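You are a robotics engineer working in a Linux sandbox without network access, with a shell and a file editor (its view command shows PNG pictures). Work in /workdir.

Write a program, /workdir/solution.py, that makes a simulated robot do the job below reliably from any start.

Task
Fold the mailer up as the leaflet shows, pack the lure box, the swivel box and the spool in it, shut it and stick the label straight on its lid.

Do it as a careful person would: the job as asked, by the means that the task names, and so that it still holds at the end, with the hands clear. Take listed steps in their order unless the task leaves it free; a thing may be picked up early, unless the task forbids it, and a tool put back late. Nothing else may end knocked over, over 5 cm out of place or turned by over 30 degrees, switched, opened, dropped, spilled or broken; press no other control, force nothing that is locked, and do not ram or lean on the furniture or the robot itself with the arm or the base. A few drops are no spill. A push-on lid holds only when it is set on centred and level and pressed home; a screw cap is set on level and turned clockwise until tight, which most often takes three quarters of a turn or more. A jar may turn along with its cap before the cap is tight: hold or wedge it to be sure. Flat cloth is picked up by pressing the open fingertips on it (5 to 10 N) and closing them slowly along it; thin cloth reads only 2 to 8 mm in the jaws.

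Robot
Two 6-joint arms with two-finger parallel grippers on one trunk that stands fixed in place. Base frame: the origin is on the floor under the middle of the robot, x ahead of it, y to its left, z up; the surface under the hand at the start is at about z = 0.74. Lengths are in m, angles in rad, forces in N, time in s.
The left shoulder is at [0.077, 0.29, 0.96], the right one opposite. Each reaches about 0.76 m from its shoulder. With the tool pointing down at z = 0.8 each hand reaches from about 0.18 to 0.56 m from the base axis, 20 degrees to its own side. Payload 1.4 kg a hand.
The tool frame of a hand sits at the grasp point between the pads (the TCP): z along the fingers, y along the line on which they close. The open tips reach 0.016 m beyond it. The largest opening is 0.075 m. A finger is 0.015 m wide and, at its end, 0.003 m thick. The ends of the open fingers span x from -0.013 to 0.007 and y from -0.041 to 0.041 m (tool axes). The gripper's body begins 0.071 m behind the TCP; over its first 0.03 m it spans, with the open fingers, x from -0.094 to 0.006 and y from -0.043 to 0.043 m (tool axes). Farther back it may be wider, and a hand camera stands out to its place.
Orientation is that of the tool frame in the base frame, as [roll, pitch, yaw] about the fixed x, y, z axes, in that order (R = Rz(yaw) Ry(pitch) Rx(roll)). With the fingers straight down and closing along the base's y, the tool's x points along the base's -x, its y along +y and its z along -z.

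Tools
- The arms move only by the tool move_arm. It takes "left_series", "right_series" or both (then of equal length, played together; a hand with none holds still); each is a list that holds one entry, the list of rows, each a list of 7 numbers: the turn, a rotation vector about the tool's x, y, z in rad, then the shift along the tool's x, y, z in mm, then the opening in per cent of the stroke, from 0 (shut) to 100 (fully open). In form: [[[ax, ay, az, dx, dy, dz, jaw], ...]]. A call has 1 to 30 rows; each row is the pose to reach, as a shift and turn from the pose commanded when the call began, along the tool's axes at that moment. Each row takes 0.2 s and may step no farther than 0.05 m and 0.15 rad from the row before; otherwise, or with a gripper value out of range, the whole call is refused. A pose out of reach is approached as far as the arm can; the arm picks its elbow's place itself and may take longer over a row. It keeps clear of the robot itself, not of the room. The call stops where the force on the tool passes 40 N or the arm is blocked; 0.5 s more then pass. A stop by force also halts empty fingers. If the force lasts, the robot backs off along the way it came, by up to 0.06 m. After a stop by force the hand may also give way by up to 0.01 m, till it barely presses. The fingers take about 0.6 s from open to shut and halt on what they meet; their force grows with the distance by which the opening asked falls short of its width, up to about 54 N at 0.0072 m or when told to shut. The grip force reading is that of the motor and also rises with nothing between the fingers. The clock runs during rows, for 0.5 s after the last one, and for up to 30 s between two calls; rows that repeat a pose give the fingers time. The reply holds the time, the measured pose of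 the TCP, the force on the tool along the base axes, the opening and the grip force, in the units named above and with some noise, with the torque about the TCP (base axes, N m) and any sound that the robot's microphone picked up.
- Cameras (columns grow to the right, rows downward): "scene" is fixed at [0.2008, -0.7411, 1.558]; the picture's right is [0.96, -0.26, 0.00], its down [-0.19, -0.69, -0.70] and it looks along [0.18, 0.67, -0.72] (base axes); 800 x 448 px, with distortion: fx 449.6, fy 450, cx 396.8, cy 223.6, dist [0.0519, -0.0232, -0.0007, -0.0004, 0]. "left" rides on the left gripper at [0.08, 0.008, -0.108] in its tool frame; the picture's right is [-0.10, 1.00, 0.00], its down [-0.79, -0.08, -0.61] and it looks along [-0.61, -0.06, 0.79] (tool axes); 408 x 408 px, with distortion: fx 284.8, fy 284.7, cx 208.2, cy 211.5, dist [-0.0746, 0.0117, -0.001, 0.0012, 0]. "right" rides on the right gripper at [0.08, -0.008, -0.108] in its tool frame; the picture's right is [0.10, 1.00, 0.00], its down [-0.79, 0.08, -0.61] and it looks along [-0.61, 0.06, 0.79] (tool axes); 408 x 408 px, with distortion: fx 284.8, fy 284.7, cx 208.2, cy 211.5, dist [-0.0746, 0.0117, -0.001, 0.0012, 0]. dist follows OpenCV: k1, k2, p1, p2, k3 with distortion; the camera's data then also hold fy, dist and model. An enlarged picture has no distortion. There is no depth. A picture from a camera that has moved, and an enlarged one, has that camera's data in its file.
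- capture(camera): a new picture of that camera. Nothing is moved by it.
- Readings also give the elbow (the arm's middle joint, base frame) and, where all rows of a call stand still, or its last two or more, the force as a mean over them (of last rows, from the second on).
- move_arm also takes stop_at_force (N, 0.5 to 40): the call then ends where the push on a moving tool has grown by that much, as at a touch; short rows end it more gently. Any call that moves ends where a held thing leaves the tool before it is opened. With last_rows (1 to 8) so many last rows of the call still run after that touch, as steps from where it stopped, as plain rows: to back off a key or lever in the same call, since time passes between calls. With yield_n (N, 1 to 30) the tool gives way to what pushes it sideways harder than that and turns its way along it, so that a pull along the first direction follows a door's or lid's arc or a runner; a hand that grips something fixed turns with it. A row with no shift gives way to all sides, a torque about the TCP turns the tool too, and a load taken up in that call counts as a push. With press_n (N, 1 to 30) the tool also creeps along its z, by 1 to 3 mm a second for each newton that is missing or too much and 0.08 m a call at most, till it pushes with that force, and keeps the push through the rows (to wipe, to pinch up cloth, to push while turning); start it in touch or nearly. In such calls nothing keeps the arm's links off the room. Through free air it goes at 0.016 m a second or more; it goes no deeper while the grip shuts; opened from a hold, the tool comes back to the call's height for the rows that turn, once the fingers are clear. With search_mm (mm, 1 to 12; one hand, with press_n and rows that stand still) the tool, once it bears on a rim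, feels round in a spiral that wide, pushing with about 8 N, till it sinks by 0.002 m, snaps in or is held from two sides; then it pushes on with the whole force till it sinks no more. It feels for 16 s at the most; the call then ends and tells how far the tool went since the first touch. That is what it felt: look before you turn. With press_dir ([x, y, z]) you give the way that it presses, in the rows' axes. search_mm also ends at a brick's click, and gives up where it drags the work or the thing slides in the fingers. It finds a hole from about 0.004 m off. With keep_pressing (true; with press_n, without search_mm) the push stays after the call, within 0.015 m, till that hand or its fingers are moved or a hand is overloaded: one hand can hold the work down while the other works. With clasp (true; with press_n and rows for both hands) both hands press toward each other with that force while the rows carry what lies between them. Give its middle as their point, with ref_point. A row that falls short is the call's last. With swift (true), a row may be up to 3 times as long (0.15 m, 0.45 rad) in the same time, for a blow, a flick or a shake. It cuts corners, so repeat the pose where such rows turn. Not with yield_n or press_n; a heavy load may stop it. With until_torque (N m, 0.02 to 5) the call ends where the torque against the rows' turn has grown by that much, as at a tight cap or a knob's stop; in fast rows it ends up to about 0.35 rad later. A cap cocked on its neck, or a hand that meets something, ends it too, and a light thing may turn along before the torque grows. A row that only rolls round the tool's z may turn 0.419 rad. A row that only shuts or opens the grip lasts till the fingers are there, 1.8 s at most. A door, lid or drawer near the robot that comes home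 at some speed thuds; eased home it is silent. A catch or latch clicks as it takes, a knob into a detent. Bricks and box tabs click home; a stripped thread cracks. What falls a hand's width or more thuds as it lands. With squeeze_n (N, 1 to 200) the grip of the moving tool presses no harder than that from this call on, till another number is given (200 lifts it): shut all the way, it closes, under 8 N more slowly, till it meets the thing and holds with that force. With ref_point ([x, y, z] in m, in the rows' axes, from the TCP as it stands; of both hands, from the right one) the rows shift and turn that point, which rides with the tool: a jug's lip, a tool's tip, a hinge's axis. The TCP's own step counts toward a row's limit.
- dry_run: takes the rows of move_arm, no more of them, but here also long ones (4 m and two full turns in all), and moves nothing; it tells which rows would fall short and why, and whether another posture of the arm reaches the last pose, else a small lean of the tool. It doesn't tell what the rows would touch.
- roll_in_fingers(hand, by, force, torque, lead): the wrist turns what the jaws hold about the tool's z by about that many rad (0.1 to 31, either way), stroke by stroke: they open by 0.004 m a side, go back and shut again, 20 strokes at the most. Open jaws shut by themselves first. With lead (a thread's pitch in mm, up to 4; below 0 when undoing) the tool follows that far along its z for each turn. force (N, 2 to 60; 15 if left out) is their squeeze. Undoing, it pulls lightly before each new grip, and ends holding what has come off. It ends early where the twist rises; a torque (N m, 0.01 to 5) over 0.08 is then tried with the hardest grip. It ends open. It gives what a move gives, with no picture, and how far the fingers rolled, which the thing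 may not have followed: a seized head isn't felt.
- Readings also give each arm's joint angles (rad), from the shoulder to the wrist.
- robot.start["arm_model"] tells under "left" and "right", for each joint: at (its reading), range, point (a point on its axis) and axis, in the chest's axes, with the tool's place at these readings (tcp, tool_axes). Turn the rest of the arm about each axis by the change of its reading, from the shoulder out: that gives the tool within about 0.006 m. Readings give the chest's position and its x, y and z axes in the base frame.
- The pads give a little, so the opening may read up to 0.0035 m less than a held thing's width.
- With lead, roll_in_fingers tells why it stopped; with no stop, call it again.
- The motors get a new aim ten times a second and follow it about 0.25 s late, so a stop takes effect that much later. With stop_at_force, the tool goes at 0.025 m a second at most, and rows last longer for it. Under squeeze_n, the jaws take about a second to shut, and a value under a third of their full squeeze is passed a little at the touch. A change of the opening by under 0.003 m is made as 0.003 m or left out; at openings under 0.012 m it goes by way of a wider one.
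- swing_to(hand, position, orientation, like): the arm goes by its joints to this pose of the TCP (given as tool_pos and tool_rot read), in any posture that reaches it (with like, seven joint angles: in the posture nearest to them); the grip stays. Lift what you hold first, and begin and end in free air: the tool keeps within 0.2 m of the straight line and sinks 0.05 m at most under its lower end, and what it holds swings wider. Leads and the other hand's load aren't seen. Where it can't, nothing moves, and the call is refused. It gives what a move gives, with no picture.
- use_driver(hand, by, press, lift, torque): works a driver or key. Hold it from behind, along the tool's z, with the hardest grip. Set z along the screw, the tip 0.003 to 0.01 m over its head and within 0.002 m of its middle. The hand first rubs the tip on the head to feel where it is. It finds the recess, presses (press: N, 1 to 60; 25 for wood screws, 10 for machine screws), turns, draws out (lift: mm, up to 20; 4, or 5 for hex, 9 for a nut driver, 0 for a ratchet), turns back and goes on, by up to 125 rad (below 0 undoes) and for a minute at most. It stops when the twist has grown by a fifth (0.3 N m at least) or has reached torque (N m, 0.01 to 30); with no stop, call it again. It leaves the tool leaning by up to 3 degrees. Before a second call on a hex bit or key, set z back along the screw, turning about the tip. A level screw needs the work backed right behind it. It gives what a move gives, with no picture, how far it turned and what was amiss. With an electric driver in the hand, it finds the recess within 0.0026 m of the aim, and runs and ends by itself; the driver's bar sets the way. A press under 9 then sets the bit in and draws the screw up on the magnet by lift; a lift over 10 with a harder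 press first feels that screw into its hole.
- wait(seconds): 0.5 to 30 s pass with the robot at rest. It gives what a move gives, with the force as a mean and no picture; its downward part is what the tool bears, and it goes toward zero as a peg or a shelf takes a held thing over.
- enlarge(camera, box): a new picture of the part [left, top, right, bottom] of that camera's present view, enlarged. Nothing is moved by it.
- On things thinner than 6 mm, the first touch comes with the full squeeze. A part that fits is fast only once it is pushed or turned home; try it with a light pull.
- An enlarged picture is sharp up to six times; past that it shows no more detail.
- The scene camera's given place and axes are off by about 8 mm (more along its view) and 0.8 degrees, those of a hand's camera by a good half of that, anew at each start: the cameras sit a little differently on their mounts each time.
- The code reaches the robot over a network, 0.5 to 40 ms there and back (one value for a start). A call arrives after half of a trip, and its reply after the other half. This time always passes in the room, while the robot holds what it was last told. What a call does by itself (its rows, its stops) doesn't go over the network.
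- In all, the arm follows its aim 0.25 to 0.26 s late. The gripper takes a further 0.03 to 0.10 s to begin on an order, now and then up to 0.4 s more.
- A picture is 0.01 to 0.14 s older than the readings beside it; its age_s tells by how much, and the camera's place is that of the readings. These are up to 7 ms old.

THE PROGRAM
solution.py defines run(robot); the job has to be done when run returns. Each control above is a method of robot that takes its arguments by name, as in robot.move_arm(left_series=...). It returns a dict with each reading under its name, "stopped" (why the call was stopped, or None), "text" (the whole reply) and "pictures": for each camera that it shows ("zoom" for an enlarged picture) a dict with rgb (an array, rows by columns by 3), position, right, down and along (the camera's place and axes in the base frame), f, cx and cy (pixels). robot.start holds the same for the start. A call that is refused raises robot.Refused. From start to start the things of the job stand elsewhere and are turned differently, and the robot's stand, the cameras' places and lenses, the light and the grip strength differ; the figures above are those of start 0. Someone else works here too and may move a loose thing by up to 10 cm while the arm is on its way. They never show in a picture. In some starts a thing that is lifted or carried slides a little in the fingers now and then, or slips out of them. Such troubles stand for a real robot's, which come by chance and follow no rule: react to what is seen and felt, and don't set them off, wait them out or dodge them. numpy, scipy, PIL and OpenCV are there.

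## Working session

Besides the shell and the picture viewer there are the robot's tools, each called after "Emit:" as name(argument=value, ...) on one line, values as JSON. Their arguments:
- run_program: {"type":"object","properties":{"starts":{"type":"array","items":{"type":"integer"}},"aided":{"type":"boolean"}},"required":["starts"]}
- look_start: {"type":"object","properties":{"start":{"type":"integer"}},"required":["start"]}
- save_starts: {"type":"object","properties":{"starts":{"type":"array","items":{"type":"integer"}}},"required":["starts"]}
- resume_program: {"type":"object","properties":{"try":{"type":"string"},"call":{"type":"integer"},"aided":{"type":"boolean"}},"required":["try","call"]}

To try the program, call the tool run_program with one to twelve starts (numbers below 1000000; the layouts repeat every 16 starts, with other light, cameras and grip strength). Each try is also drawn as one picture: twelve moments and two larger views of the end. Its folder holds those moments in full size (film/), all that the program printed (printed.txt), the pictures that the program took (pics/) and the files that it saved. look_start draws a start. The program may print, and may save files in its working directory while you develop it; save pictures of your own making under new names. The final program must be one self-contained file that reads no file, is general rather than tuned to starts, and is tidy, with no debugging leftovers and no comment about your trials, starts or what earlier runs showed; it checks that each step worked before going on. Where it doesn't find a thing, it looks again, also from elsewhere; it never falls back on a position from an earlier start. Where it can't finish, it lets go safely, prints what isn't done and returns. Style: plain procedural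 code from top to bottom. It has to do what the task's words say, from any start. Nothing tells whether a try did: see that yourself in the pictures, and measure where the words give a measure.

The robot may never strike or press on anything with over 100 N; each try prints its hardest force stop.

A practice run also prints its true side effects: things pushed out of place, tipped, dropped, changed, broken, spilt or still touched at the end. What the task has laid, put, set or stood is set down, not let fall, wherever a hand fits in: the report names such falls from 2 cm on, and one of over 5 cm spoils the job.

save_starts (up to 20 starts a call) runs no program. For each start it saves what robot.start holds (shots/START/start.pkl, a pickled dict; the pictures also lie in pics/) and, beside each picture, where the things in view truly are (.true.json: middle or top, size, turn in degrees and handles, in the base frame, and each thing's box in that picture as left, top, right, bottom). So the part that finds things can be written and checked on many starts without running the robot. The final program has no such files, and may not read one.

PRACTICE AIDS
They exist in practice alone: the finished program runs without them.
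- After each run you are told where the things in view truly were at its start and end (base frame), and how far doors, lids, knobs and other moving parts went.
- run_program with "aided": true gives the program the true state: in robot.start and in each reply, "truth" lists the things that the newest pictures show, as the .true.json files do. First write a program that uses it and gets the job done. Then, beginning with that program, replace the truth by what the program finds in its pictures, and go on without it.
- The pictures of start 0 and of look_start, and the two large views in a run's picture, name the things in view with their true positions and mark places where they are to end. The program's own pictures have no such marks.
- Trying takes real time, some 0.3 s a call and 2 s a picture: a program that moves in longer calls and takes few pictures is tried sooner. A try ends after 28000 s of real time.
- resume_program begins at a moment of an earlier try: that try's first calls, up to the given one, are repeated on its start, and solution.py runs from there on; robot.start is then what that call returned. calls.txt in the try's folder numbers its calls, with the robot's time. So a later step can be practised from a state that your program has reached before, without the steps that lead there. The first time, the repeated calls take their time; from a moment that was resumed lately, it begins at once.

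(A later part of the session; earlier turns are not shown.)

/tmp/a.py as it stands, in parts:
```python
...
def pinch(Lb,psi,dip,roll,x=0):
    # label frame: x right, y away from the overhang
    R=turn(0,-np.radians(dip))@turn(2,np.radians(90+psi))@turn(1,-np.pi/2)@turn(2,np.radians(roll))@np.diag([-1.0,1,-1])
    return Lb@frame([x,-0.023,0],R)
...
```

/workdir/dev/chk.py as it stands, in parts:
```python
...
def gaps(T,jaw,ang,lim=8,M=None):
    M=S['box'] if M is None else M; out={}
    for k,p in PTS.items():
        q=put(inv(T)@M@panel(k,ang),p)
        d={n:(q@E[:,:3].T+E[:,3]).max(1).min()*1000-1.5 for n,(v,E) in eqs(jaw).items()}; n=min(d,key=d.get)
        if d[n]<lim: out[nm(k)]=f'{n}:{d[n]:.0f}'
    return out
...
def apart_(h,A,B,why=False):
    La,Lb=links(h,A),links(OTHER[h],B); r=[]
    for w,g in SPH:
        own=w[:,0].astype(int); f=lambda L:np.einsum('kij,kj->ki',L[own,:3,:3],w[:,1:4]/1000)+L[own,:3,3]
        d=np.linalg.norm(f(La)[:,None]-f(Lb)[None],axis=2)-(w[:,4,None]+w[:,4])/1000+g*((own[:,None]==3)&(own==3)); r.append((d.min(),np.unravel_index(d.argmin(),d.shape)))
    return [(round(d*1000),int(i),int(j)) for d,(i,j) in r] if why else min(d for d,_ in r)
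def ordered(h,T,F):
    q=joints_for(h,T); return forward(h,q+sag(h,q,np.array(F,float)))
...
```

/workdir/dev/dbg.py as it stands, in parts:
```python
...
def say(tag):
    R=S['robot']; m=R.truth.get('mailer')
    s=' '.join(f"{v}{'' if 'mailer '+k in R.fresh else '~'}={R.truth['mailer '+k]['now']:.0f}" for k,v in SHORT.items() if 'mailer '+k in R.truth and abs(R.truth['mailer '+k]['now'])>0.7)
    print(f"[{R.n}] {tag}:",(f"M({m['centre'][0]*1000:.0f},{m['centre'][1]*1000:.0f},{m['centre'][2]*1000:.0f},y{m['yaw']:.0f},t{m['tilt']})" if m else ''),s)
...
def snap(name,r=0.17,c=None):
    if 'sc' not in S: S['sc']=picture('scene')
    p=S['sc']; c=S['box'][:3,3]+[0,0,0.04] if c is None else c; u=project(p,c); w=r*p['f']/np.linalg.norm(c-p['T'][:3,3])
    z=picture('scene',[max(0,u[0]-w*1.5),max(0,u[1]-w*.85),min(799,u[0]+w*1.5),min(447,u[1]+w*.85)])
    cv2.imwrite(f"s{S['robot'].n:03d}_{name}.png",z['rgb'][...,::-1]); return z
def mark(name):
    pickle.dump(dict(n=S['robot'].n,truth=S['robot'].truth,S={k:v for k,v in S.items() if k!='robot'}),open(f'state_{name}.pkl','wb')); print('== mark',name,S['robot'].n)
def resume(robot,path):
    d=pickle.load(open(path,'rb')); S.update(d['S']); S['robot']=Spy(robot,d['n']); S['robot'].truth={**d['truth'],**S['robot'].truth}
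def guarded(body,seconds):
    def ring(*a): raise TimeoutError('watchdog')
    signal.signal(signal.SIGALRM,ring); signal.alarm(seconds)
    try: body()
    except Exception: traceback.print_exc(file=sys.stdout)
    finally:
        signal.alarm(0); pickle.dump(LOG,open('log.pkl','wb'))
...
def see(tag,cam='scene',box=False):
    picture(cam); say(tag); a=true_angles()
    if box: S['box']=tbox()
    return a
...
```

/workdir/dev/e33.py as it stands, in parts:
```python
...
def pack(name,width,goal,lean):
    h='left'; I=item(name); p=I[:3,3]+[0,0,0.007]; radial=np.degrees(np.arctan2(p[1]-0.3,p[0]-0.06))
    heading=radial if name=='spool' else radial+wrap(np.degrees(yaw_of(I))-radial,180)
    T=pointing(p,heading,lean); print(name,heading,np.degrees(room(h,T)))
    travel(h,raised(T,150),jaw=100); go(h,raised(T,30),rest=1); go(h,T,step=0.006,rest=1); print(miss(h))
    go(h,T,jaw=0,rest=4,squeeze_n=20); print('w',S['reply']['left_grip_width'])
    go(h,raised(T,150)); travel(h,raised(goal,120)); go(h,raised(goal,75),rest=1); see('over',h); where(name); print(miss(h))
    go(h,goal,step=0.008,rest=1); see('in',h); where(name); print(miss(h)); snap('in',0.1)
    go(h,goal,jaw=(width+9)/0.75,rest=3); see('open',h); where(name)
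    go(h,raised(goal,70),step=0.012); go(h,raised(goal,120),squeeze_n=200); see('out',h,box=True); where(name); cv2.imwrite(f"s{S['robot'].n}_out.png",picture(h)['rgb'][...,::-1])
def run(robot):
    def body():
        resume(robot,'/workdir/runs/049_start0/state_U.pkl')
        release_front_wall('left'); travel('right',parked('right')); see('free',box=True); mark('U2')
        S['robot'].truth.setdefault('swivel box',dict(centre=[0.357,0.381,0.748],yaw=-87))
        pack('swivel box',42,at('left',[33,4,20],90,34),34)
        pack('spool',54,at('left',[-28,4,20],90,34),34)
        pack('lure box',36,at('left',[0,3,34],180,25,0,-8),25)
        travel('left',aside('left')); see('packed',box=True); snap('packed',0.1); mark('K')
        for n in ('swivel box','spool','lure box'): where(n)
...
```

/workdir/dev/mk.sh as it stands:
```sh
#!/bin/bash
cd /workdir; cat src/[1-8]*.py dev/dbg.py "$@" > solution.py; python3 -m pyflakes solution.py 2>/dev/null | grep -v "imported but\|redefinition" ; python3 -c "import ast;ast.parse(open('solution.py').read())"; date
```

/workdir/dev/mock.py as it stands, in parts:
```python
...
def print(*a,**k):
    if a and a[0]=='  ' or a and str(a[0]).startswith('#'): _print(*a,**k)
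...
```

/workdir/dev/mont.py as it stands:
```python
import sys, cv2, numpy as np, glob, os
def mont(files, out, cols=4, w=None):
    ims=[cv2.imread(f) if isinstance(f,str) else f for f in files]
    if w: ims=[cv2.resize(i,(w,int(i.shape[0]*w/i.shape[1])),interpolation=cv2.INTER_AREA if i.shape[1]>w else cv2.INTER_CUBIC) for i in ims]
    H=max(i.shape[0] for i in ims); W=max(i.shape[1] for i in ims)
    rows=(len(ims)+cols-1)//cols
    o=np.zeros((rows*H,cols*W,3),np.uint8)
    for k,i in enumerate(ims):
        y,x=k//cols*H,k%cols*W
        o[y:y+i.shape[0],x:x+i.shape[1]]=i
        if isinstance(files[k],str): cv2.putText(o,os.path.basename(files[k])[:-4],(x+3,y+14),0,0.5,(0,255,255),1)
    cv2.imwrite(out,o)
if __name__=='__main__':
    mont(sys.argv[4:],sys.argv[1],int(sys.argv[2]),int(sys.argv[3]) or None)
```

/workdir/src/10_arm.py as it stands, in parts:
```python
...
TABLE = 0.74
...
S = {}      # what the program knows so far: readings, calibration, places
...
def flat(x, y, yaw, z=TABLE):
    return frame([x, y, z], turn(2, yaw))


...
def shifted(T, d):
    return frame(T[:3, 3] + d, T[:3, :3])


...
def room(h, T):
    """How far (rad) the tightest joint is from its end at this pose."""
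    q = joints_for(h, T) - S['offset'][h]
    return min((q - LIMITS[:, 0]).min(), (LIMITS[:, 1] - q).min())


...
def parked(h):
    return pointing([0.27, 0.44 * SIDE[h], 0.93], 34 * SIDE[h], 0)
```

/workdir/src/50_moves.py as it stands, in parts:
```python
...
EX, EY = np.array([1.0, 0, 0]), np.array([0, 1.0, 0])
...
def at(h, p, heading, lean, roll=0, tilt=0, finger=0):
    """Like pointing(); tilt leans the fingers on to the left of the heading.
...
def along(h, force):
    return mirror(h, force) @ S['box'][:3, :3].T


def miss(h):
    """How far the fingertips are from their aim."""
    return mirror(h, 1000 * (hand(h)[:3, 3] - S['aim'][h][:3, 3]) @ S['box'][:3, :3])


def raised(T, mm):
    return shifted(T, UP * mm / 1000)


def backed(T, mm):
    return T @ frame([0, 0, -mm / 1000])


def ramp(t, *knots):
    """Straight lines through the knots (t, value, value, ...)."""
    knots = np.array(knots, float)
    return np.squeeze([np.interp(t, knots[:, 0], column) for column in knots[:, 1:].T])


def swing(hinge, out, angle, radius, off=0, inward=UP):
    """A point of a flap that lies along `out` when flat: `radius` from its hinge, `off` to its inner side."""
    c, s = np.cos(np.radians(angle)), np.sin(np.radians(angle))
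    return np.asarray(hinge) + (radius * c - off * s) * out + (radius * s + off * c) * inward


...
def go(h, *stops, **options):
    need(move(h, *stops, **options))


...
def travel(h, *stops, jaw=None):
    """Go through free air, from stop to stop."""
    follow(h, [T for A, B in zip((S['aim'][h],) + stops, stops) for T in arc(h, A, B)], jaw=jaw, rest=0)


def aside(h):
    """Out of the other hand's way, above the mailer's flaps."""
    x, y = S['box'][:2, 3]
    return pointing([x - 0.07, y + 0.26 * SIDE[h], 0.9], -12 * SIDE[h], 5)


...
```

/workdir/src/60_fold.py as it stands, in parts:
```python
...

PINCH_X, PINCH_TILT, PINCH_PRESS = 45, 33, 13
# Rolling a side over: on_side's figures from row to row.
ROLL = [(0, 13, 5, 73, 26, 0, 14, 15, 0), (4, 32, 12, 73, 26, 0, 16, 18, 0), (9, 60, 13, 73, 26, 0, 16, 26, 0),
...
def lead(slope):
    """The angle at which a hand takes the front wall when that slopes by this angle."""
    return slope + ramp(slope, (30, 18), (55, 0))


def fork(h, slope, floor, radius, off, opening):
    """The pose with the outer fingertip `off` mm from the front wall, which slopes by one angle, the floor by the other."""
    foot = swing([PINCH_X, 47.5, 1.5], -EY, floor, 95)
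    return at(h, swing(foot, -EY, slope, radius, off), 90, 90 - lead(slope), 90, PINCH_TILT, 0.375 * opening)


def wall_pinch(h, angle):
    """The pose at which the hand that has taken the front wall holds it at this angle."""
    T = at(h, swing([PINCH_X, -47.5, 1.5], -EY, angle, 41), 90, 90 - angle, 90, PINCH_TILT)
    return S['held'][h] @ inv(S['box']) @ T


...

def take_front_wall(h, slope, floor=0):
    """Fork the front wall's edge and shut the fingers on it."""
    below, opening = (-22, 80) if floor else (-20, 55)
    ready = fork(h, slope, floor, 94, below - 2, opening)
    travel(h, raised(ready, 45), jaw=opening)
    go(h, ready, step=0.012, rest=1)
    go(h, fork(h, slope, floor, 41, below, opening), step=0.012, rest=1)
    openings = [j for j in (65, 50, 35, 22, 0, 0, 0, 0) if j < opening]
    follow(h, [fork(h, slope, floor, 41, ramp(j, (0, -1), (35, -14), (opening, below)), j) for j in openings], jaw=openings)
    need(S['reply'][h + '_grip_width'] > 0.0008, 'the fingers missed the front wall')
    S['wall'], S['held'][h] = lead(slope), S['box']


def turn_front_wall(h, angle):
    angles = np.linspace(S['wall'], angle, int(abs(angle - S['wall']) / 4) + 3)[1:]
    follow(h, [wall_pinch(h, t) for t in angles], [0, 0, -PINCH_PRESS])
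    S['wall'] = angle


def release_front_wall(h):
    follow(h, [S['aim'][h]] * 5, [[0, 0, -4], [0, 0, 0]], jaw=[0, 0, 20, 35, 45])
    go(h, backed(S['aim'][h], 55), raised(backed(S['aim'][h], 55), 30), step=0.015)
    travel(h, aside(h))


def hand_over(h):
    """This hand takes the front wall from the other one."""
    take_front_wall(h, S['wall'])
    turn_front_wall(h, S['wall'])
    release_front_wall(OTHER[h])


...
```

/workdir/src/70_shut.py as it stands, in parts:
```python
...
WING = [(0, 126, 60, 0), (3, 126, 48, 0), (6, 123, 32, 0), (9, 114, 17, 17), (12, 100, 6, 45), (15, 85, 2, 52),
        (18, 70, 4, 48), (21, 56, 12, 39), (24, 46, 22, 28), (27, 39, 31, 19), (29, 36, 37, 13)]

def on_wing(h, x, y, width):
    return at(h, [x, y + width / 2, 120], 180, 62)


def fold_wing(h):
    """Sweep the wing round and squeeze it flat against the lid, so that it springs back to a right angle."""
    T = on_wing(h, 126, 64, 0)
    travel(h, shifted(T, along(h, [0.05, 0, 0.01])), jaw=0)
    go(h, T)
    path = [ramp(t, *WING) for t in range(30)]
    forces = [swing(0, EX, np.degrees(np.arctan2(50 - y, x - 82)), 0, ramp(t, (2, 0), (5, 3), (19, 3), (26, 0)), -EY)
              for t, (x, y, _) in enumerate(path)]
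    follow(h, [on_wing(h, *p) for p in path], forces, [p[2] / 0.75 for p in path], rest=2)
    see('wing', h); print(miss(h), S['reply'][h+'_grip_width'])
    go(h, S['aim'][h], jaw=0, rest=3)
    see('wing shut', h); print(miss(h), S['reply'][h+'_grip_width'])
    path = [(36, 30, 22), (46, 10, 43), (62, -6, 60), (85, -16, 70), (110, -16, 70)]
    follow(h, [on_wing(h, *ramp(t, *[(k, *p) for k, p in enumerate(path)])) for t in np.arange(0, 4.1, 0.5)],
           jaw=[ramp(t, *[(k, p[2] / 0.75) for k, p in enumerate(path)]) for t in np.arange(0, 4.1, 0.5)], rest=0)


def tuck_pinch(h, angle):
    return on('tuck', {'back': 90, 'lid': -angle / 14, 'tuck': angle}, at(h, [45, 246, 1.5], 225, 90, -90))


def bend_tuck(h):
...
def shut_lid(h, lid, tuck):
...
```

Emit:
resume_program(try="049_start0", call=180, aided=true)

```text
start 0: the program ran to its end; ended at 425 s after 60 calls; force stops 0; side effects: none; picture: runs/060_start0/film.png
truly, at the start (base frame, m): mailer middle [0.403, -0.021, 0.741], turned -100.0 degrees; lure box middle [0.64, 0.154, 0.748], turned 14.0 degrees; mailer inside top [0.407, -0.022, 0.743], turned -100.0 degrees; swivel box middle [0.357, 0.381, 0.748], turned -87.0 degrees; spool middle [0.608, 0.283, 0.748], turned -90.0 degrees; label middle [0.443, -0.424, 0.815], turned -69.0 degrees; mailer left front ear middle [0.34, 0.102, 0.741], turned to -0.0 degrees (shut 90.0, open 0.0); mailer right front ear middle [0.303, -0.116, 0.741], turned to -0.0 degrees (shut 90.0, open 0.0); mailer front wall middle [0.32, -0.007, 0.741], turned to -0.0 degrees (shut 90.0, open 0.0); mailer left outer wall middle [0.425, 0.107, 0.741], turned to -0.0 degrees (shut 90.0, open 0.0); mailer left wall top middle [0.432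, 0.147, 0.741], turned to 0.0 degrees (shut 90.0, open 0.0); mailer left inner wall middle [0.438, 0.185, 0.741], turned to 0.0 degrees (shut 90.0, open 0.0); mailer right outer wall middle [0.381, -0.149, 0.741], turned to -0.0 degrees (shut 90.0, open 0.0); mailer right wall top middle [0.374, -0.188, 0.741], turned to 0.0 degrees (shut 90.0, open 0.0); mailer right inner wall middle [0.368, -0.227, 0.741], turned to 0.0 degrees (shut 90.0, open 0.0); mailer left back ear middle [0.503, 0.074, 0.741], turned to 0.0 degrees (shut 90.0, open 0.0)
truly, at the end (base frame, m): mailer middle [0.376, -0.024, 0.742], turned -92.0 degrees; lure box middle [0.528, -0.029, 0.757], turned -84.0 degrees; spool middle [0.485, -0.031, 0.748], turned -140.0 degrees; label middle [0.443, -0.424, 0.815], turned -69.0 degrees; mailer left lid wing middle [0.395, 0.083, 0.845], turned to -12.7 degrees (shut 90.0, open 0.0); mailer tuck flap middle [0.323, -0.022, 0.888], turned to -1.3 degrees (shut 90.0, open 0.0); label feeder middle [0.49, -0.406, 0.777], turned -69.0 degrees; mailer lid middle [0.387, -0.025, 0.841], turned to 54.3 degrees (shut 90.0, open 0.0); mailer front wall middle [0.329, -0.022, 0.778], turned to 90.4 degrees (shut 90.0, open 0.0); mailer back wall middle [0.424, -0.026, 0.778], turned to 89.9 degrees (shut 90.0, open 0.0); mailer right lid wing middle [0.387, -0.133, 0.844], turned to -9.7 degrees (shut 90.0, open 0.0)
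truly, parts that move: mailer left front ear turns from 90 (shut) to 0 (open) degrees: -0 at the start, -0 to 89.4 on the way, 89.4 at the end; mailer right front ear turns from 90 (shut) to 0 (open) degrees: -0 at the start, -0 to 89.4 on the way, 89.4 at the end; mailer front wall turns from 90 (shut) to 0 (open) degrees: -0 at the start, -0 to 91.1 on the way, 90.4 at the end; mailer left outer wall turns from 90 (shut) to 0 (open) degrees: -0 at the start, -0 to 89.7 on the way, 89.6 at the end; mailer left wall top turns from 90 (shut) to 0 (open) degrees: 0 at the start, 0 to 93.3 on the way, 93.3 at the end; mailer left inner wall turns from 90 (shut) to 0 (open) degrees: 0 at the start, 0 to 96.4 on the way, 86.1 at the end; mailer right outer wall turns from 90 (shut) to 0 (open) degrees: -0 at the start, -0 to 89.7 on the way, 89.6 at the end; mailer right wall top turns from 90 (shut) to 0 (open) degrees: 0 at the start, 0 to 95.2 on the way, 94.9 at the end
79.0 1 
[ 0.3 -2.5 -1.3]
[195] in: M(442,1,741,y-91,t0) F=90 B=90 Lid=4 Tuck~=-1 lfe=89 lbe=89 lO=90 lT=83 lI=96 rfe=89 rbe~=89 rO~=90 rT~=83 rI=97 rW~=11
     swivel box [-39.   -1.7  24. ] -180.0 0 
[-1.4 -0.9  1.5]
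[199] open: M(441,3,741,y-92,t0) F=90 B=90 Lid=4 Tuck~=-1 lfe=89 lbe=89 lO=90 lT=83 lI=96 rfe=89 rbe~=89 rO~=90 rT~=83 rI=97 rW~=11
     swivel box [-37.   -0.3  11. ] -180.0 0 
[202] out: M(443,2,741,y-91,t0) F=90 B=90 Lid=3 Tuck=-1 lfe~=89 lbe=89 lO=90 lT=83 lI=96 rfe~=89 rbe~=89 rO~=90 rT=82 rI~=97 rW=11
     swivel box [-38.   -0.7  11. ] -178.0 0 
spool -2.1482397660839925 58.18738307188928
[ 1.8 -0.2  1. ]
w 0.0531
[211] over: M(385,-14,741,y-90,t0) F=90 B=91 Lid=20 Tuck=2 lfe~=89 lbe~=89 lO~=90 lT=83 lI~=96 rfe~=89 rbe~=89 rO=90 rT=82 rI=97 rW=11
     spool [ 12.  66. 110.] -89.0 1 
[-1.5  3.2 15.2]
[213] in: M(391,-20,780,y-89,t57) F=90 B=90 Lid=89 lfe~=89 lbe~=89 lO~=90 lT=93 lI~=96 rfe=89 rbe~=89 rO=90 rT=95 rI=84 rW=-25
     spool [ 15.7 120.4  77. ] -87.0 10 
[-12.3  38.3  55.5]
[216] open: M(391,-20,781,y-89,t57) F=90 B=90 Lid=89 lfe~=89 lbe~=89 lO~=90 lT=93 lI~=96 rfe=89 rbe~=89 rO=90 rT=95 rI=84 rW=-25
     spool [ 17.8 126.3  28. ] -91.0 62 
[219] out: M(364,-16,742,y-89,t1) F~=90 B=90 Lid=42 Tuck=-1 lfe~=89 lbe=89 lO~=90 lT=93 lI=86 lW=-12 rfe~=89 rbe~=89 rO=90 rT=95 rI=84 rW=-8
     spool [ 17.1 120.7   8. ] -139.0 0 
lure box -1.0 -0.3902818370397135
[1.5 1.5 4.9]
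w 0.035
[228] over: M(381,-17,741,y-89,t0) F=90 B=90 Lid=70 Tuck=-1 lfe=89 lbe~=89 lO~=90 lT=93 lI=86 lW=-16 rfe~=89 rbe~=89 rO~=90 rT=95 rI~=84 rW=-13
     lure box [ -0.3 -17.  117. ] -86.0 7 
[ 0.3 -3.   2.5]
[230] in: M(381,-17,741,y-89,t0) F=90 B=90 Lid=90 Tuck=-2 lfe=89 lbe~=89 lO=90 lT=93 lI=86 lW=-27 rfe~=89 rbe~=89 rO~=90 rT=95 rI~=84 rW~=-13
     lure box [  1.7 -19.   87. ] -86.0 6 
[-2.3 -4.8 45.6]
[233] open: M(398,-42,741,y-89,t0) F=90 B=90 Lid=90 Tuck=-2 lfe=89 lbe~=89 lO=90 lT=93 lI=86 lW=-27 rfe~=89 rbe~=89 rO~=90 rT=95 rI~=84 rW~=-13
     lure box [  0.7 -17.   85. ] -86.0 1 
[236] out: M(376,-24,742,y-92,t0) F=90 B=90 Lid=54 Tuck=-1 lfe~=89 lbe=89 lO~=90 lT=93 lI=86 lW=-13 rfe~=89 rbe~=89 rO~=90 rT=95 rI~=84 rW=-10
     lure box [ -0.7 136.1  25. ] -90.0 1 
[239] packed: M(376,-24,742,y-92,t0) F=90 B=90 Lid=54 Tuck=-1 lfe~=89 lbe=89 lO~=90 lT=93 lI=86 lW=-13 rfe~=89 rbe~=89 rO~=90 rT=95 rI~=84 rW=-10
== mark K 240
     swivel box [-41.6  15.6  11. ] 177.0 0 old
     spool [  3.2 109.2   8. ] -140.0 0 
     lure box [ -0.3 152.1  17. ] -84.0 33
```

```bash
cd /workdir; cat runs/060_start0/printed.txt | cut -c1-110 | head -32; python3 dev/mont.py v/m.png 4 380 runs/060_start0/s*_*.png
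```

```text
[185] free: M(440,8,741,y-89,t0) F=90 B=90 Lid=3 Tuck=-2 lfe~=89 lbe=89 lO=90 lT=83 lI=96 rfe~=89 rbe~=89 rO~=
== mark U2 185
swivel box 93.0 28.20476596235515
[ 1.6 -1.5 -0.4]
w 0.0416
[193] over: M(444,1,741,y-92,t0) F=90 B=90 Lid=3 Tuck=-1 lfe=89 lbe=89 lO=90 lT=83 lI=96 rfe~=89 rbe~=89 rO~=9
     swivel box [-40.8  -5.4  96. ] -179.0 1 
[ 0.3 -2.5 -1.3]
[195] in: M(442,1,741,y-91,t0) F=90 B=90 Lid=4 Tuck~=-1 lfe=89 lbe=89 lO=90 lT=83 lI=96 rfe=89 rbe~=89 rO~=90 
     swivel box [-39.   -1.7  24. ] -180.0 0 
[-1.4 -0.9  1.5]
[199] open: M(441,3,741,y-92,t0) F=90 B=90 Lid=4 Tuck~=-1 lfe=89 lbe=89 lO=90 lT=83 lI=96 rfe=89 rbe~=89 rO~=9
     swivel box [-37.   -0.3  11. ] -180.0 0 
[202] out: M(443,2,741,y-91,t0) F=90 B=90 Lid=3 Tuck=-1 lfe~=89 lbe=89 lO=90 lT=83 lI=96 rfe~=89 rbe~=89 rO~=9
     swivel box [-38.   -0.7  11. ] -178.0 0 
spool -2.1482397660839925 58.18738307188928
[ 1.8 -0.2  1. ]
w 0.0531
[211] over: M(385,-14,741,y-90,t0) F=90 B=91 Lid=20 Tuck=2 lfe~=89 lbe~=89 lO~=90 lT=83 lI~=96 rfe~=89 rbe~=89
     spool [ 12.  66. 110.] -89.0 1 
[-1.5  3.2 15.2]
[213] in: M(391,-20,780,y-89,t57) F=90 B=90 Lid=89 lfe~=89 lbe~=89 lO~=90 lT=93 lI~=96 rfe=89 rbe~=89 rO=90 rT
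     spool [ 15.7 120.4  77. ] -87.0 10 
[-12.3  38.3  55.5]
[216] open: M(391,-20,781,y-89,t57) F=90 B=90 Lid=89 lfe~=89 lbe~=89 lO~=90 lT=93 lI~=96 rfe=89 rbe~=89 rO=90 
     spool [ 17.8 126.3  28. ] -91.0 62 
[219] out: M(364,-16,742,y-89,t1) F~=90 B=90 Lid=42 Tuck=-1 lfe~=89 lbe=89 lO~=90 lT=93 lI=86 lW=-12 rfe~=89 r
     spool [ 17.1 120.7   8. ] -139.0 0 
lure box -1.0 -0.3902818370397135
[1.5 1.5 4.9]
w 0.035
[228] over: M(381,-17,741,y-89,t0) F=90 B=90 Lid=70 Tuck=-1 lfe=89 lbe~=89 lO~=90 lT=93 lI=86 lW=-16 rfe~=89 r
```

View /workdir/v/m.png

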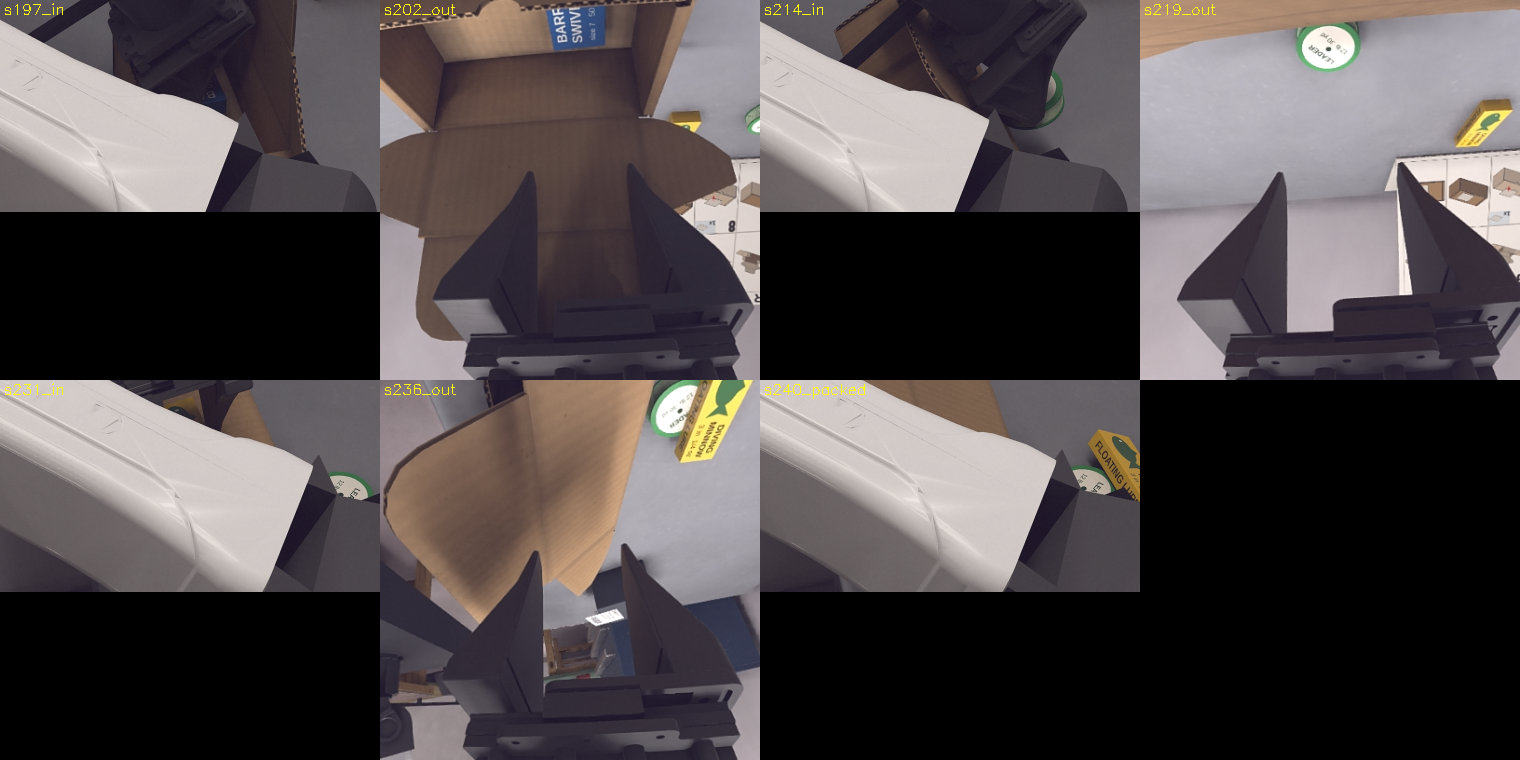

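```bash
cd /workdir; python3 - <<'E'
s=open('dev/e33.py').read()
s=s.replace("travel(h,raised(T,150),jaw=100)","gate=lambda x:shifted(raised(goal,125-1000*(goal[2,3]-TABLE)),S['box'][:3,:3]@[x,-0.02,0]); travel(h,gate(-0.26),raised(T,110),jaw=100)")
s=s.replace("go(h,raised(T,150)); travel(h,raised(goal,120)); go(h,raised(goal,75),rest=1)","go(h,raised(T,110)); travel(h,gate(-0.26)); go(h,gate(0),raised(goal,75),rest=1)")
s=s.replace("go(h,raised(goal,120),squeeze_n=200)","go(h,gate(0),squeeze_n=200)")
s=s.replace("""resume(robot,'/workdir/runs/049_start0/state_U.pkl')
        release_front_wall('left'); travel('right',parked('right')); see('free',box=True); mark('U2')""","resume(robot,'/workdir/runs/060_start0/state_U2.pkl')")
s=s.replace("at('left',[33,4,20],90,34)","at('left',[31,6,19],90,34)").replace("at('left',[-28,4,20],90,34)","at('left',[-28,6,19],90,34)").replace("; snap('in',0.1)","")
s=s.replace("pack('lure box',36,at('left',[0,3,34],180,25,0,-8),25)","pack('lure box',36,at('left',[0,3,34],180,34,0,-7),34)")
open('dev/e33.py','w').write(s)
s=open('dev/dbg.py').read()
s=s.replace("abs(R.truth['mailer '+k]['now'])>0.7)","abs(R.truth['mailer '+k]['now'])>0.7 and v not in S.get('mute',()))")
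open('dev/dbg.py','w').write(s)
E
sed -i "s/        S\['robot'\].truth.setdefault/        S['mute']='lfe rfe lbe rbe lO rO lI rI F lT rT'.split()\n&/" dev/e33.py; dev/mk.sh dev/e33.py
```

```text
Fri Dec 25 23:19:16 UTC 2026
```

Emit:
resume_program(try="060_start0", call=185, aided=true)

```text
start 0: the program ran to its end; ended at 438 s after 53 calls; force stops 0; side effects: none; picture: runs/061_start0/film.png
truly, at the start (base frame, m): mailer middle [0.403, -0.021, 0.741], turned -100.0 degrees; lure box middle [0.64, 0.154, 0.748], turned 14.0 degrees; mailer inside top [0.407, -0.022, 0.743], turned -100.0 degrees; swivel box middle [0.357, 0.381, 0.748], turned -87.0 degrees; spool middle [0.608, 0.283, 0.748], turned -90.0 degrees; label middle [0.443, -0.424, 0.815], turned -69.0 degrees; mailer left front ear middle [0.34, 0.102, 0.741], turned to -0.0 degrees (shut 90.0, open 0.0); mailer right front ear middle [0.303, -0.116, 0.741], turned to -0.0 degrees (shut 90.0, open 0.0); mailer front wall middle [0.32, -0.007, 0.741], turned to -0.0 degrees (shut 90.0, open 0.0); mailer left outer wall middle [0.425, 0.107, 0.741], turned to -0.0 degrees (shut 90.0, open 0.0); mailer left wall top middle [0.432, 0.147, 0.741], turned to 0.0 degrees (shut 90.0, open 0.0); mailer left inner wall middle [0.438, 0.185, 0.741], turned to 0.0 degrees (shut 90.0, open 0.0); mailer right outer wall middle [0.381, -0.149, 0.741], turned to -0.0 degrees (shut 90.0, open 0.0); mailer right wall top middle [0.374, -0.188, 0.741], turned to 0.0 degrees (shut 90.0, open 0.0); mailer right inner wall middle [0.368, -0.227, 0.741], turned to 0.0 degrees (shut 90.0, open 0.0); mailer left back ear middle [0.503, 0.074, 0.741], turned to 0.0 degrees (shut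 90.0, open 0.0)
truly, at the end (base frame, m): mailer middle [0.442, 0.007, 0.741], turned -89.0 degrees; lure box middle [0.455, 0.001, 0.768], turned -85.0 degrees; mailer inside top [0.446, 0.007, 0.743], turned -89.0 degrees; swivel box middle [0.443, 0.039, 0.751], turned -179.0 degrees; spool middle [0.448, -0.021, 0.751], turned -88.0 degrees; label middle [0.443, -0.424, 0.815], turned -69.0 degrees; mailer left lid wing middle [0.485, 0.116, 0.859], turned to 0.1 degrees (shut 90.0, open 0.0); mailer left wall top middle [0.44, 0.097, 0.815], turned to 83.0 degrees (shut 90.0, open 0.0); mailer left front ear middle [0.414, 0.096, 0.776], turned to 89.4 degrees (shut 90.0, open 0.0); mailer left outer wall middle [0.44, 0.1, 0.778], turned to 89.7 degrees (shut 90.0, open 0.0); mailer left inner wall middle [0.44, 0.093, 0.78], turned to 96.4 degrees (shut 90.0, open 0.0); mailer left back ear middle [0.467, 0.097, 0.776], turned to 89.4 degrees (shut 90.0, open 0.0); label feeder middle [0.49, -0.406, 0.777], turned -69.0 degrees; mailer tuck flap middle [0.484, 0.008, 0.939], turned to -1.4 degrees (shut 90.0, open 0.0); mailer lid middle [0.487, 0.008, 0.86], turned to 3.4 degrees (shut 90.0, open 0.0); mailer front wall middle [0.395, 0.006, 0.778], turned to 89.9 degrees (shut 90.0, open 0.0)
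truly, parts that move: mailer left front ear turns from 90 (shut) to 0 (open) degrees: -0 at the start, -0 to 89.4 on the way, 89.4 at the end; mailer right front ear turns from 90 (shut) to 0 (open) degrees: -0 at the start, -0 to 89.4 on the way, 89.4 at the end; mailer front wall turns from 90 (shut) to 0 (open) degrees: -0 at the start, -0 to 90.1 on the way, 89.9 at the end; mailer left outer wall turns from 90 (shut) to 0 (open) degrees: -0 at the start, -0 to 89.7 on the way, 89.7 at the end; mailer left wall top turns from 90 (shut) to 0 (open) degrees: 0 at the start, 0 to 83.1 on the way, 83 at the end; mailer left inner wall turns from 90 (shut) to 0 (open) degrees: 0 at the start, 0 to 96.4 on the way, 96.4 at the end; mailer right outer wall turns from 90 (shut) to 0 (open) degrees: -0 at the start, -0 to 89.7 on the way, 89.7 at the end; mailer right wall top turns from 90 (shut) to 0 (open) degrees: 0 at the start, 0 to 82.6 on the way, 82.5 at the end
swivel box 93.0 28.20476596235515
[ 1.7 -2.2 -0.5]
w 0.0416
[193] over: M(440,8,742,y-89,t1) B=90 Lid=3 Tuck=-2 rW~=11
     swivel box [-32.   -0.4  93. ] -179.0 1 
[ 3.1 -3.7 -4. ]
[195] in: M(440,8,742,y-89,t0) B=90 Lid=3 Tuck~=-2 rW~=11
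     swivel box [-32.    1.6  19. ] -179.0 1 
[ 1.3 -2.3 -1.6]
[197] open: M(441,7,742,y-89,t0) B=90 Lid=3 Tuck~=-2 rW~=11
     swivel box [-32.    1.6  11. ] -179.0 0 
[200] out: M(441,7,741,y-89,t0) B=90 Lid=3 Tuck=-1 rW~=11
     swivel box [-32.    1.6  11. ] -179.0 0 
spool -2.1482397660839925 58.18738307188928
[0.  0.  1.2]
w 0.0531
[209] over: M(442,7,742,y-88,t1) B=90 Lid=3 Tuck=-1 rW=11
     spool [28.2  5.  95. ] -87.0 1 
[ 1.  -1.9 -2.9]
[211] in: M(442,6,741,y-89,t0) B=90 Lid=3 Tuck~=-1 rW~=11
     spool [27.1  5.5 21. ] -87.0 0 
[ 0.5 -1.9 -0.8]
[213] open: M(442,6,741,y-89,t0) B=90 Lid=3 Tuck~=-1 rW~=11
     spool [27.1  5.5 11. ] -87.0 0 
[216] out: M(443,7,741,y-89,t0) B=90 Lid=3 Tuck=-1 rW=11
     spool [28.1  4.5 11. ] -87.0 0 
lure box -1.0 33.47611266555104
[1.1 1.3 1.9]
w 0.035
[226] over: M(442,7,741,y-89,t0) B=90 Lid=3 Tuck=-1 rW~=11
     lure box [  1.   2. 110.] -85.0 6 
[ 1.2 -0.6 -1.5]
[228] in: M(443,7,746,y-89,t5) B=90 Lid=3 Tuck~=-1 rW~=11
     lure box [ 7.2 13.1 45. ] -85.0 8 
[-5.8 10.2  8.5]
[230] open: M(443,7,745,y-89,t5) B=90 Lid=2 Tuck~=-1 rW~=11
     lure box [ 7.2 14.1 31. ] -84.0 5 
[233] out: M(442,7,741,y-89,t0) B=90 Lid=3 Tuck=-1 rW=11
     lure box [ 7.2 12.9 28. ] -84.0 0 
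[236] packed: M(442,7,741,y-89,t0) B=90 Lid=3 Tuck=-1 rW~=11
== mark K 238
     swivel box [-32.    1.6  11. ] -179.0 0 
     spool [28.1  5.5 11. ] -88.0 0 
     lure box [ 6.2 12.9 28. ] -85.0 0
```

```bash
cd /workdir; python3 dev/mont.py v/m.png 4 330 runs/061_start0/s*_*.png
```

```text
(no output)
```

View /workdir/v/m.png

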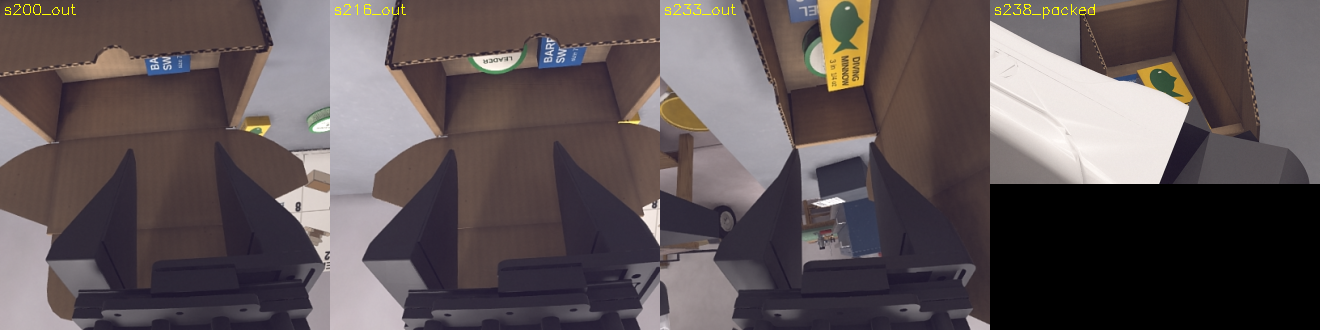

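```bash
cd /workdir
cat > /tmp/f.py <<'E'
exec(open('/workdir/dev/chk.py').read())
ang={'front':90,'back':90,'lid':3,('wing',1):92}
for s in (-1,1): ang.update({('front ear',s):90,('back ear',s):90,('outer',s):90,('top',s):85,('inner',s):95})
out=[]
for x in (22,30,45,60):
  for tilt in (-10,0,10,20,33,45):
    for z in (44,52,58):
      for roll in (90,-90):
        r=a=99
        for cx,cy in ((0.43,0.0),(0.48,0.05)):
            S['box']=flat(cx,cy,-np.pi/2); T=at('right',[x,-47.5,z],90,0,roll,tilt); r=min(r,np.degrees(room('right',T)))
            a=min([a]+[1000*apart_('left',on_wing('left',*ramp(t,*WING)),ordered('right',T,[0,0,-13])) for t in (12,18,24,28)])
        if r<8 or a<5: continue
        g={}
        for jaw,U in ((0,T),(45,T),(45,backed(T,25)),(45,backed(T,45))):
            for k,v in gaps(U,jaw,ang,30).items():
                if k!='front': g[k]=min(g.get(k,99),float(v.split(':')[1]))
        out.append((min(min(g.values()),a-5),x,tilt,z,roll,round(r),round(a),{k:v for k,v in g.items() if v<12}))
for o in sorted(out,key=lambda o:-o[0])[:10]: print(o)
E
python3 /tmp/f.py
```

```text
(9.0, 30, 20, 58, 90, 42, 20, {'wing+1': 9.0})
(8.0, 30, 20, 52, 90, 43, 18, {'wing+1': 8.0})
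(np.float64(7.164491296812935), 22, 20, 58, 90, 41, 12, {})
(np.float64(6.581865942790669), 22, 20, 52, 90, 42, 12, {})
(5.0, 30, 20, 44, 90, 44, 13, {'wing+1': 5.0})
(np.float64(1.0960282716172527), 22, 20, 44, 90, 44, 6, {})
(-2.0, 60, 10, 58, 90, 33, 15, {'wing+1': -2.0})
(-3.0, 45, 20, 58, 90, 43, 34, {'wing+1': -3.0})
(-4.0, 22, 33, 58, 90, 57, 51, {'wing+1': -4.0})
(-4.0, 60, 10, 52, 90, 34, 12, {'wing+1': -4.0})
```

```bash
cd /workdir; python3 - <<'E'
s=open('src/60_fold.py').read()
s=s.replace("PINCH_X, PINCH_TILT, PINCH_PRESS = 45, 33, 13\n","""# Holding the front wall: how far to the side, the hand's tilt, and how far up the wall.
DEEP, SHALLOW, PINCH_PRESS = (45, 33, 41), (28, 20, 52), 13
""")
s=s.replace("""    foot = swing([PINCH_X, 47.5, 1.5], -EY, floor, 95)
    return at(h, swing(foot, -EY, slope, radius, off), 90, 90 - lead(slope), 90, PINCH_TILT, 0.375 * opening)""","""    x, tilt, _ = S['pinch'][h]
    foot = swing([x, 47.5, 1.5], -EY, floor, 95)
    return at(h, swing(foot, -EY, slope, radius, off), 90, 90 - lead(slope), 90, tilt, 0.375 * opening)""")
s=s.replace("""    T = at(h, swing([PINCH_X, -47.5, 1.5], -EY, angle, 41), 90, 90 - angle, 90, PINCH_TILT)
""","""    x, tilt, radius = S['pinch'][h]
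    T = at(h, swing([x, -47.5, 1.5], -EY, angle, radius), 90, 90 - angle, 90, tilt)
""")
s=s.replace("def take_front_wall(h, slope, floor=0):","def take_front_wall(h, slope, floor=0, pinch=DEEP):")
s=s.replace("""    below, opening = (-22, 80) if floor else (-20, 55)
""","""    S['pinch'][h] = pinch
    below, opening = (-22, 80) if floor else (-20, 55)
""")
s=s.replace("fork(h, slope, floor, 41,","fork(h, slope, floor, pinch[2],")
s=s.replace("def hand_over(h):","def hand_over(h, pinch=DEEP):").replace("    take_front_wall(h, S['wall'])\n","    take_front_wall(h, S['wall'], 0, pinch)\n")
s=s.replace("go(h, backed(S['aim'][h], 55), raised(backed(S['aim'][h], 55), 30), step=0.015)","clear = backed(S['aim'][h], 96 - S['pinch'][h][2])\n    go(h, clear, shifted(clear, along(h, [0.02, -0.02, 0.02])), step=0.015)")
open('src/60_fold.py','w').write(s)
s=open('src/70_shut.py').read()
s=s.replace("(27, 39, 31, 19), (29, 36, 37, 13)]","(27, 39, 31, 19), (29, 37, 34, 16)]")
s=s.replace("""    go(h, S['aim'][h], jaw=0, rest=3)
    see('wing shut', h); print(miss(h), S['reply'][h+'_grip_width'])
""","")
s=s.replace("'lid': -angle / 14","'lid': angle / 12")
open('src/70_shut.py','w').write(s)
E
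cat > dev/e34.py <<'E'
def run(robot):
    def body():
        resume(robot,'/workdir/runs/061_start0/state_K.pkl'); S['pinch']={}
        travel('right',aside('right')); take_front_wall('left',90); turn_front_wall('left',90); see('held',box=True)
        fold_wing('right'); see('wingR',box=True)
        hand_over('right',SHALLOW); see('handed',box=True)
        fold_wing('left'); travel('left',aside('left')); see('wingL'); release_front_wall('right'); see('free',box=True); mark('W2')
        bend_tuck('right'); travel('right',aside('right')); a=see('bent',box=True); mark('T')
        shut_lid('right',a['lid'],a['tuck']); travel('right',aside('right')); see('done'); mark('S')
    guarded(body,600)
E
dev/mk.sh dev/e34.py
```

```text
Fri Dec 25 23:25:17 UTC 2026
```

Emit:
resume_program(try="061_start0", call=238, aided=true)

```text
start 0: the program ran to its end; ended at 470 s after 17 calls; force stops 0; side effects: tackle mailer front is still touched; tackle mailer flap is still touched; picture: runs/062_start0/film.png
truly, at the start (base frame, m): mailer middle [0.403, -0.021, 0.741], turned -100.0 degrees; lure box middle [0.64, 0.154, 0.748], turned 14.0 degrees; mailer inside top [0.407, -0.022, 0.743], turned -100.0 degrees; swivel box middle [0.357, 0.381, 0.748], turned -87.0 degrees; spool middle [0.608, 0.283, 0.748], turned -90.0 degrees; label middle [0.443, -0.424, 0.815], turned -69.0 degrees; mailer left front ear middle [0.34, 0.102, 0.741], turned to -0.0 degrees (shut 90.0, open 0.0); mailer right front ear middle [0.303, -0.116, 0.741], turned to -0.0 degrees (shut 90.0, open 0.0); mailer front wall middle [0.32, -0.007, 0.741], turned to -0.0 degrees (shut 90.0, open 0.0); mailer left outer wall middle [0.425, 0.107, 0.741], turned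 to -0.0 degrees (shut 90.0, open 0.0); mailer left wall top middle [0.432, 0.147, 0.741], turned to 0.0 degrees (shut 90.0, open 0.0); mailer left inner wall middle [0.438, 0.185, 0.741], turned to 0.0 degrees (shut 90.0, open 0.0); mailer right outer wall middle [0.381, -0.149, 0.741], turned to -0.0 degrees (shut 90.0, open 0.0); mailer right wall top middle [0.374, -0.188, 0.741], turned to 0.0 degrees (shut 90.0, open 0.0); mailer right inner wall middle [0.368, -0.227, 0.741], turned to 0.0 degrees (shut 90.0, open 0.0); mailer left back ear middle [0.503, 0.074, 0.741], turned to 0.0 degrees (shut 90.0, open 0.0)
truly, at the end (base frame, m): mailer middle [0.443, 0.011, 0.742], turned -87.0 degrees; lure box middle [0.456, 0.005, 0.769], turned -83.0 degrees; mailer inside top [0.447, 0.011, 0.743], turned -87.0 degrees; swivel box middle [0.444, 0.043, 0.751], turned -177.0 degrees; spool middle [0.45, -0.016, 0.752], turned -86.0 degrees; label middle [0.443, -0.424, 0.815], turned -69.0 degrees; mailer left front ear middle [0.413, 0.1, 0.776], turned to 89.4 degrees (shut 90.0, open 0.0); mailer front wall middle [0.396, 0.009, 0.778], turned to 90.2 degrees (shut 90.0, open 0.0); mailer left inner wall middle [0.439, 0.097, 0.78], turned to 97.0 degrees (shut 90.0, open 0.0); mailer left wall top middle [0.439, 0.101, 0.815], turned to 82.4 degrees (shut 90.0, open 0.0); mailer left outer wall middle [0.439, 0.105, 0.778], turned to 89.7 degrees (shut 90.0, open 0.0); mailer left back ear middle [0.466, 0.102, 0.777], turned to 89.4 degrees (shut 90.0, open 0.0); mailer right lid wing middle [0.467, -0.07, 0.858], turned to 89.3 degrees (shut 90.0, open 0.0); mailer right wall top middle [0.447, -0.079, 0.815], turned to 82.0 degrees (shut 90.0, open 0.0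); mailer right front ear middle [0.421, -0.08, 0.776], turned to 89.4 degrees (shut 90.0, open 0.0); mailer lid middle [0.489, 0.013, 0.86], turned to 2.8 degrees (shut 90.0, open 0.0)
truly, parts that move: mailer left front ear turns from 90 (shut) to 0 (open) degrees: -0 at the start, -0 to 89.4 on the way, 89.4 at the end; mailer right front ear turns from 90 (shut) to 0 (open) degrees: -0 at the start, -0 to 89.4 on the way, 89.4 at the end; mailer front wall turns from 90 (shut) to 0 (open) degrees: -0 at the start, -0 to 90.3 on the way, 90.2 at the end; mailer left outer wall turns from 90 (shut) to 0 (open) degrees: -0 at the start, -0 to 89.7 on the way, 89.7 at the end; mailer left wall top turns from 90 (shut) to 0 (open) degrees: 0 at the start, 0 to 83.1 on the way, 82.4 at the end; mailer left inner wall turns from 90 (shut) to 0 (open) degrees: 0 at the start, 0 to 97 on the way, 97 at the end; mailer right outer wall turns from 90 (shut) to 0 (open) degrees: -0 at the start, -0 to 89.7 on the way, 89.7 at the end; mailer right wall top turns from 90 (shut) to 0 (open) degrees: 0 at the start, 0 to 82.5 on the way, 82 at the end
[245] held: M(441,7,741,y-89,t0) B=90 Lid=3 Tuck~=-1 rW~=11
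[250] wing: M(441,7,742,y-89,t0) B~=90 Lid=3 Tuck=-1 rW=165
[ 4.3 -0.3 -1.7] 0.0162
[252] wingR: M(441,7,741,y-89,t0) B~=90 Lid~=3 Tuck~=-1 rW=89
  ! 254 None ['right hand out of reach, approached as far as the arm can: row 4 (row 4: the arm would meet the other arm; short by 0.013 m and 0.0 rad)']
Traceback (most recent call last):
  File "solution.py", line 943, in guarded
    try: body()
         ~~~~^^
  File "solution.py", line 991, in body
    hand_over('right',SHALLOW); see('handed',box=True)
    ~~~~~~~~~^^^^^^^^^^^^^^^^^
  File "solution.py", line 748, in hand_over
    take_front_wall(h, S['wall'], 0, pinch)
    ~~~~~~~~~~~~~~~^^^^^^^^^^^^^^^^^^^^^^^^
  File "solution.py", line 725, in take_front_wall
    go(h, ready, step=0.012, rest=1)
    ~~^^^^^^^^^^^^^^^^^^^^^^^^^^^^^^
  File "solution.py", line 588, in go
    need(move(h, *stops, **options))
    ~~~~^^^^^^^^^^^^^^^^^^^^^^^^^^^^
  File "solution.py", line 584, in need
    raise Failed(what)
<run_path>.Failed: a move was cut short
```

```bash
cd /workdir; head -12 runs/062_start0/printed.txt
```

```text
[245] held: M(441,7,741,y-89,t0) B=90 Lid=3 Tuck~=-1 rW~=11
[250] wing: M(441,7,742,y-89,t0) B~=90 Lid=3 Tuck=-1 rW=165
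[ 4.3 -0.3 -1.7] 0.0162
[252] wingR: M(441,7,741,y-89,t0) B~=90 Lid~=3 Tuck~=-1 rW=89
  ! 254 None ['right hand out of reach, approached as far as the arm can: row 4 (row 4: the arm would meet the other arm; short by 0.013 m and 0.0 rad)']
Traceback (most recent call last):
  File "solution.py", line 943, in guarded
    try: body()
         ~~~~^^
  File "solution.py", line 991, in body
    hand_over('right',SHALLOW); see('handed',box=True)
    ~~~~~~~~~^^^^^^^^^^^^^^^^^
```

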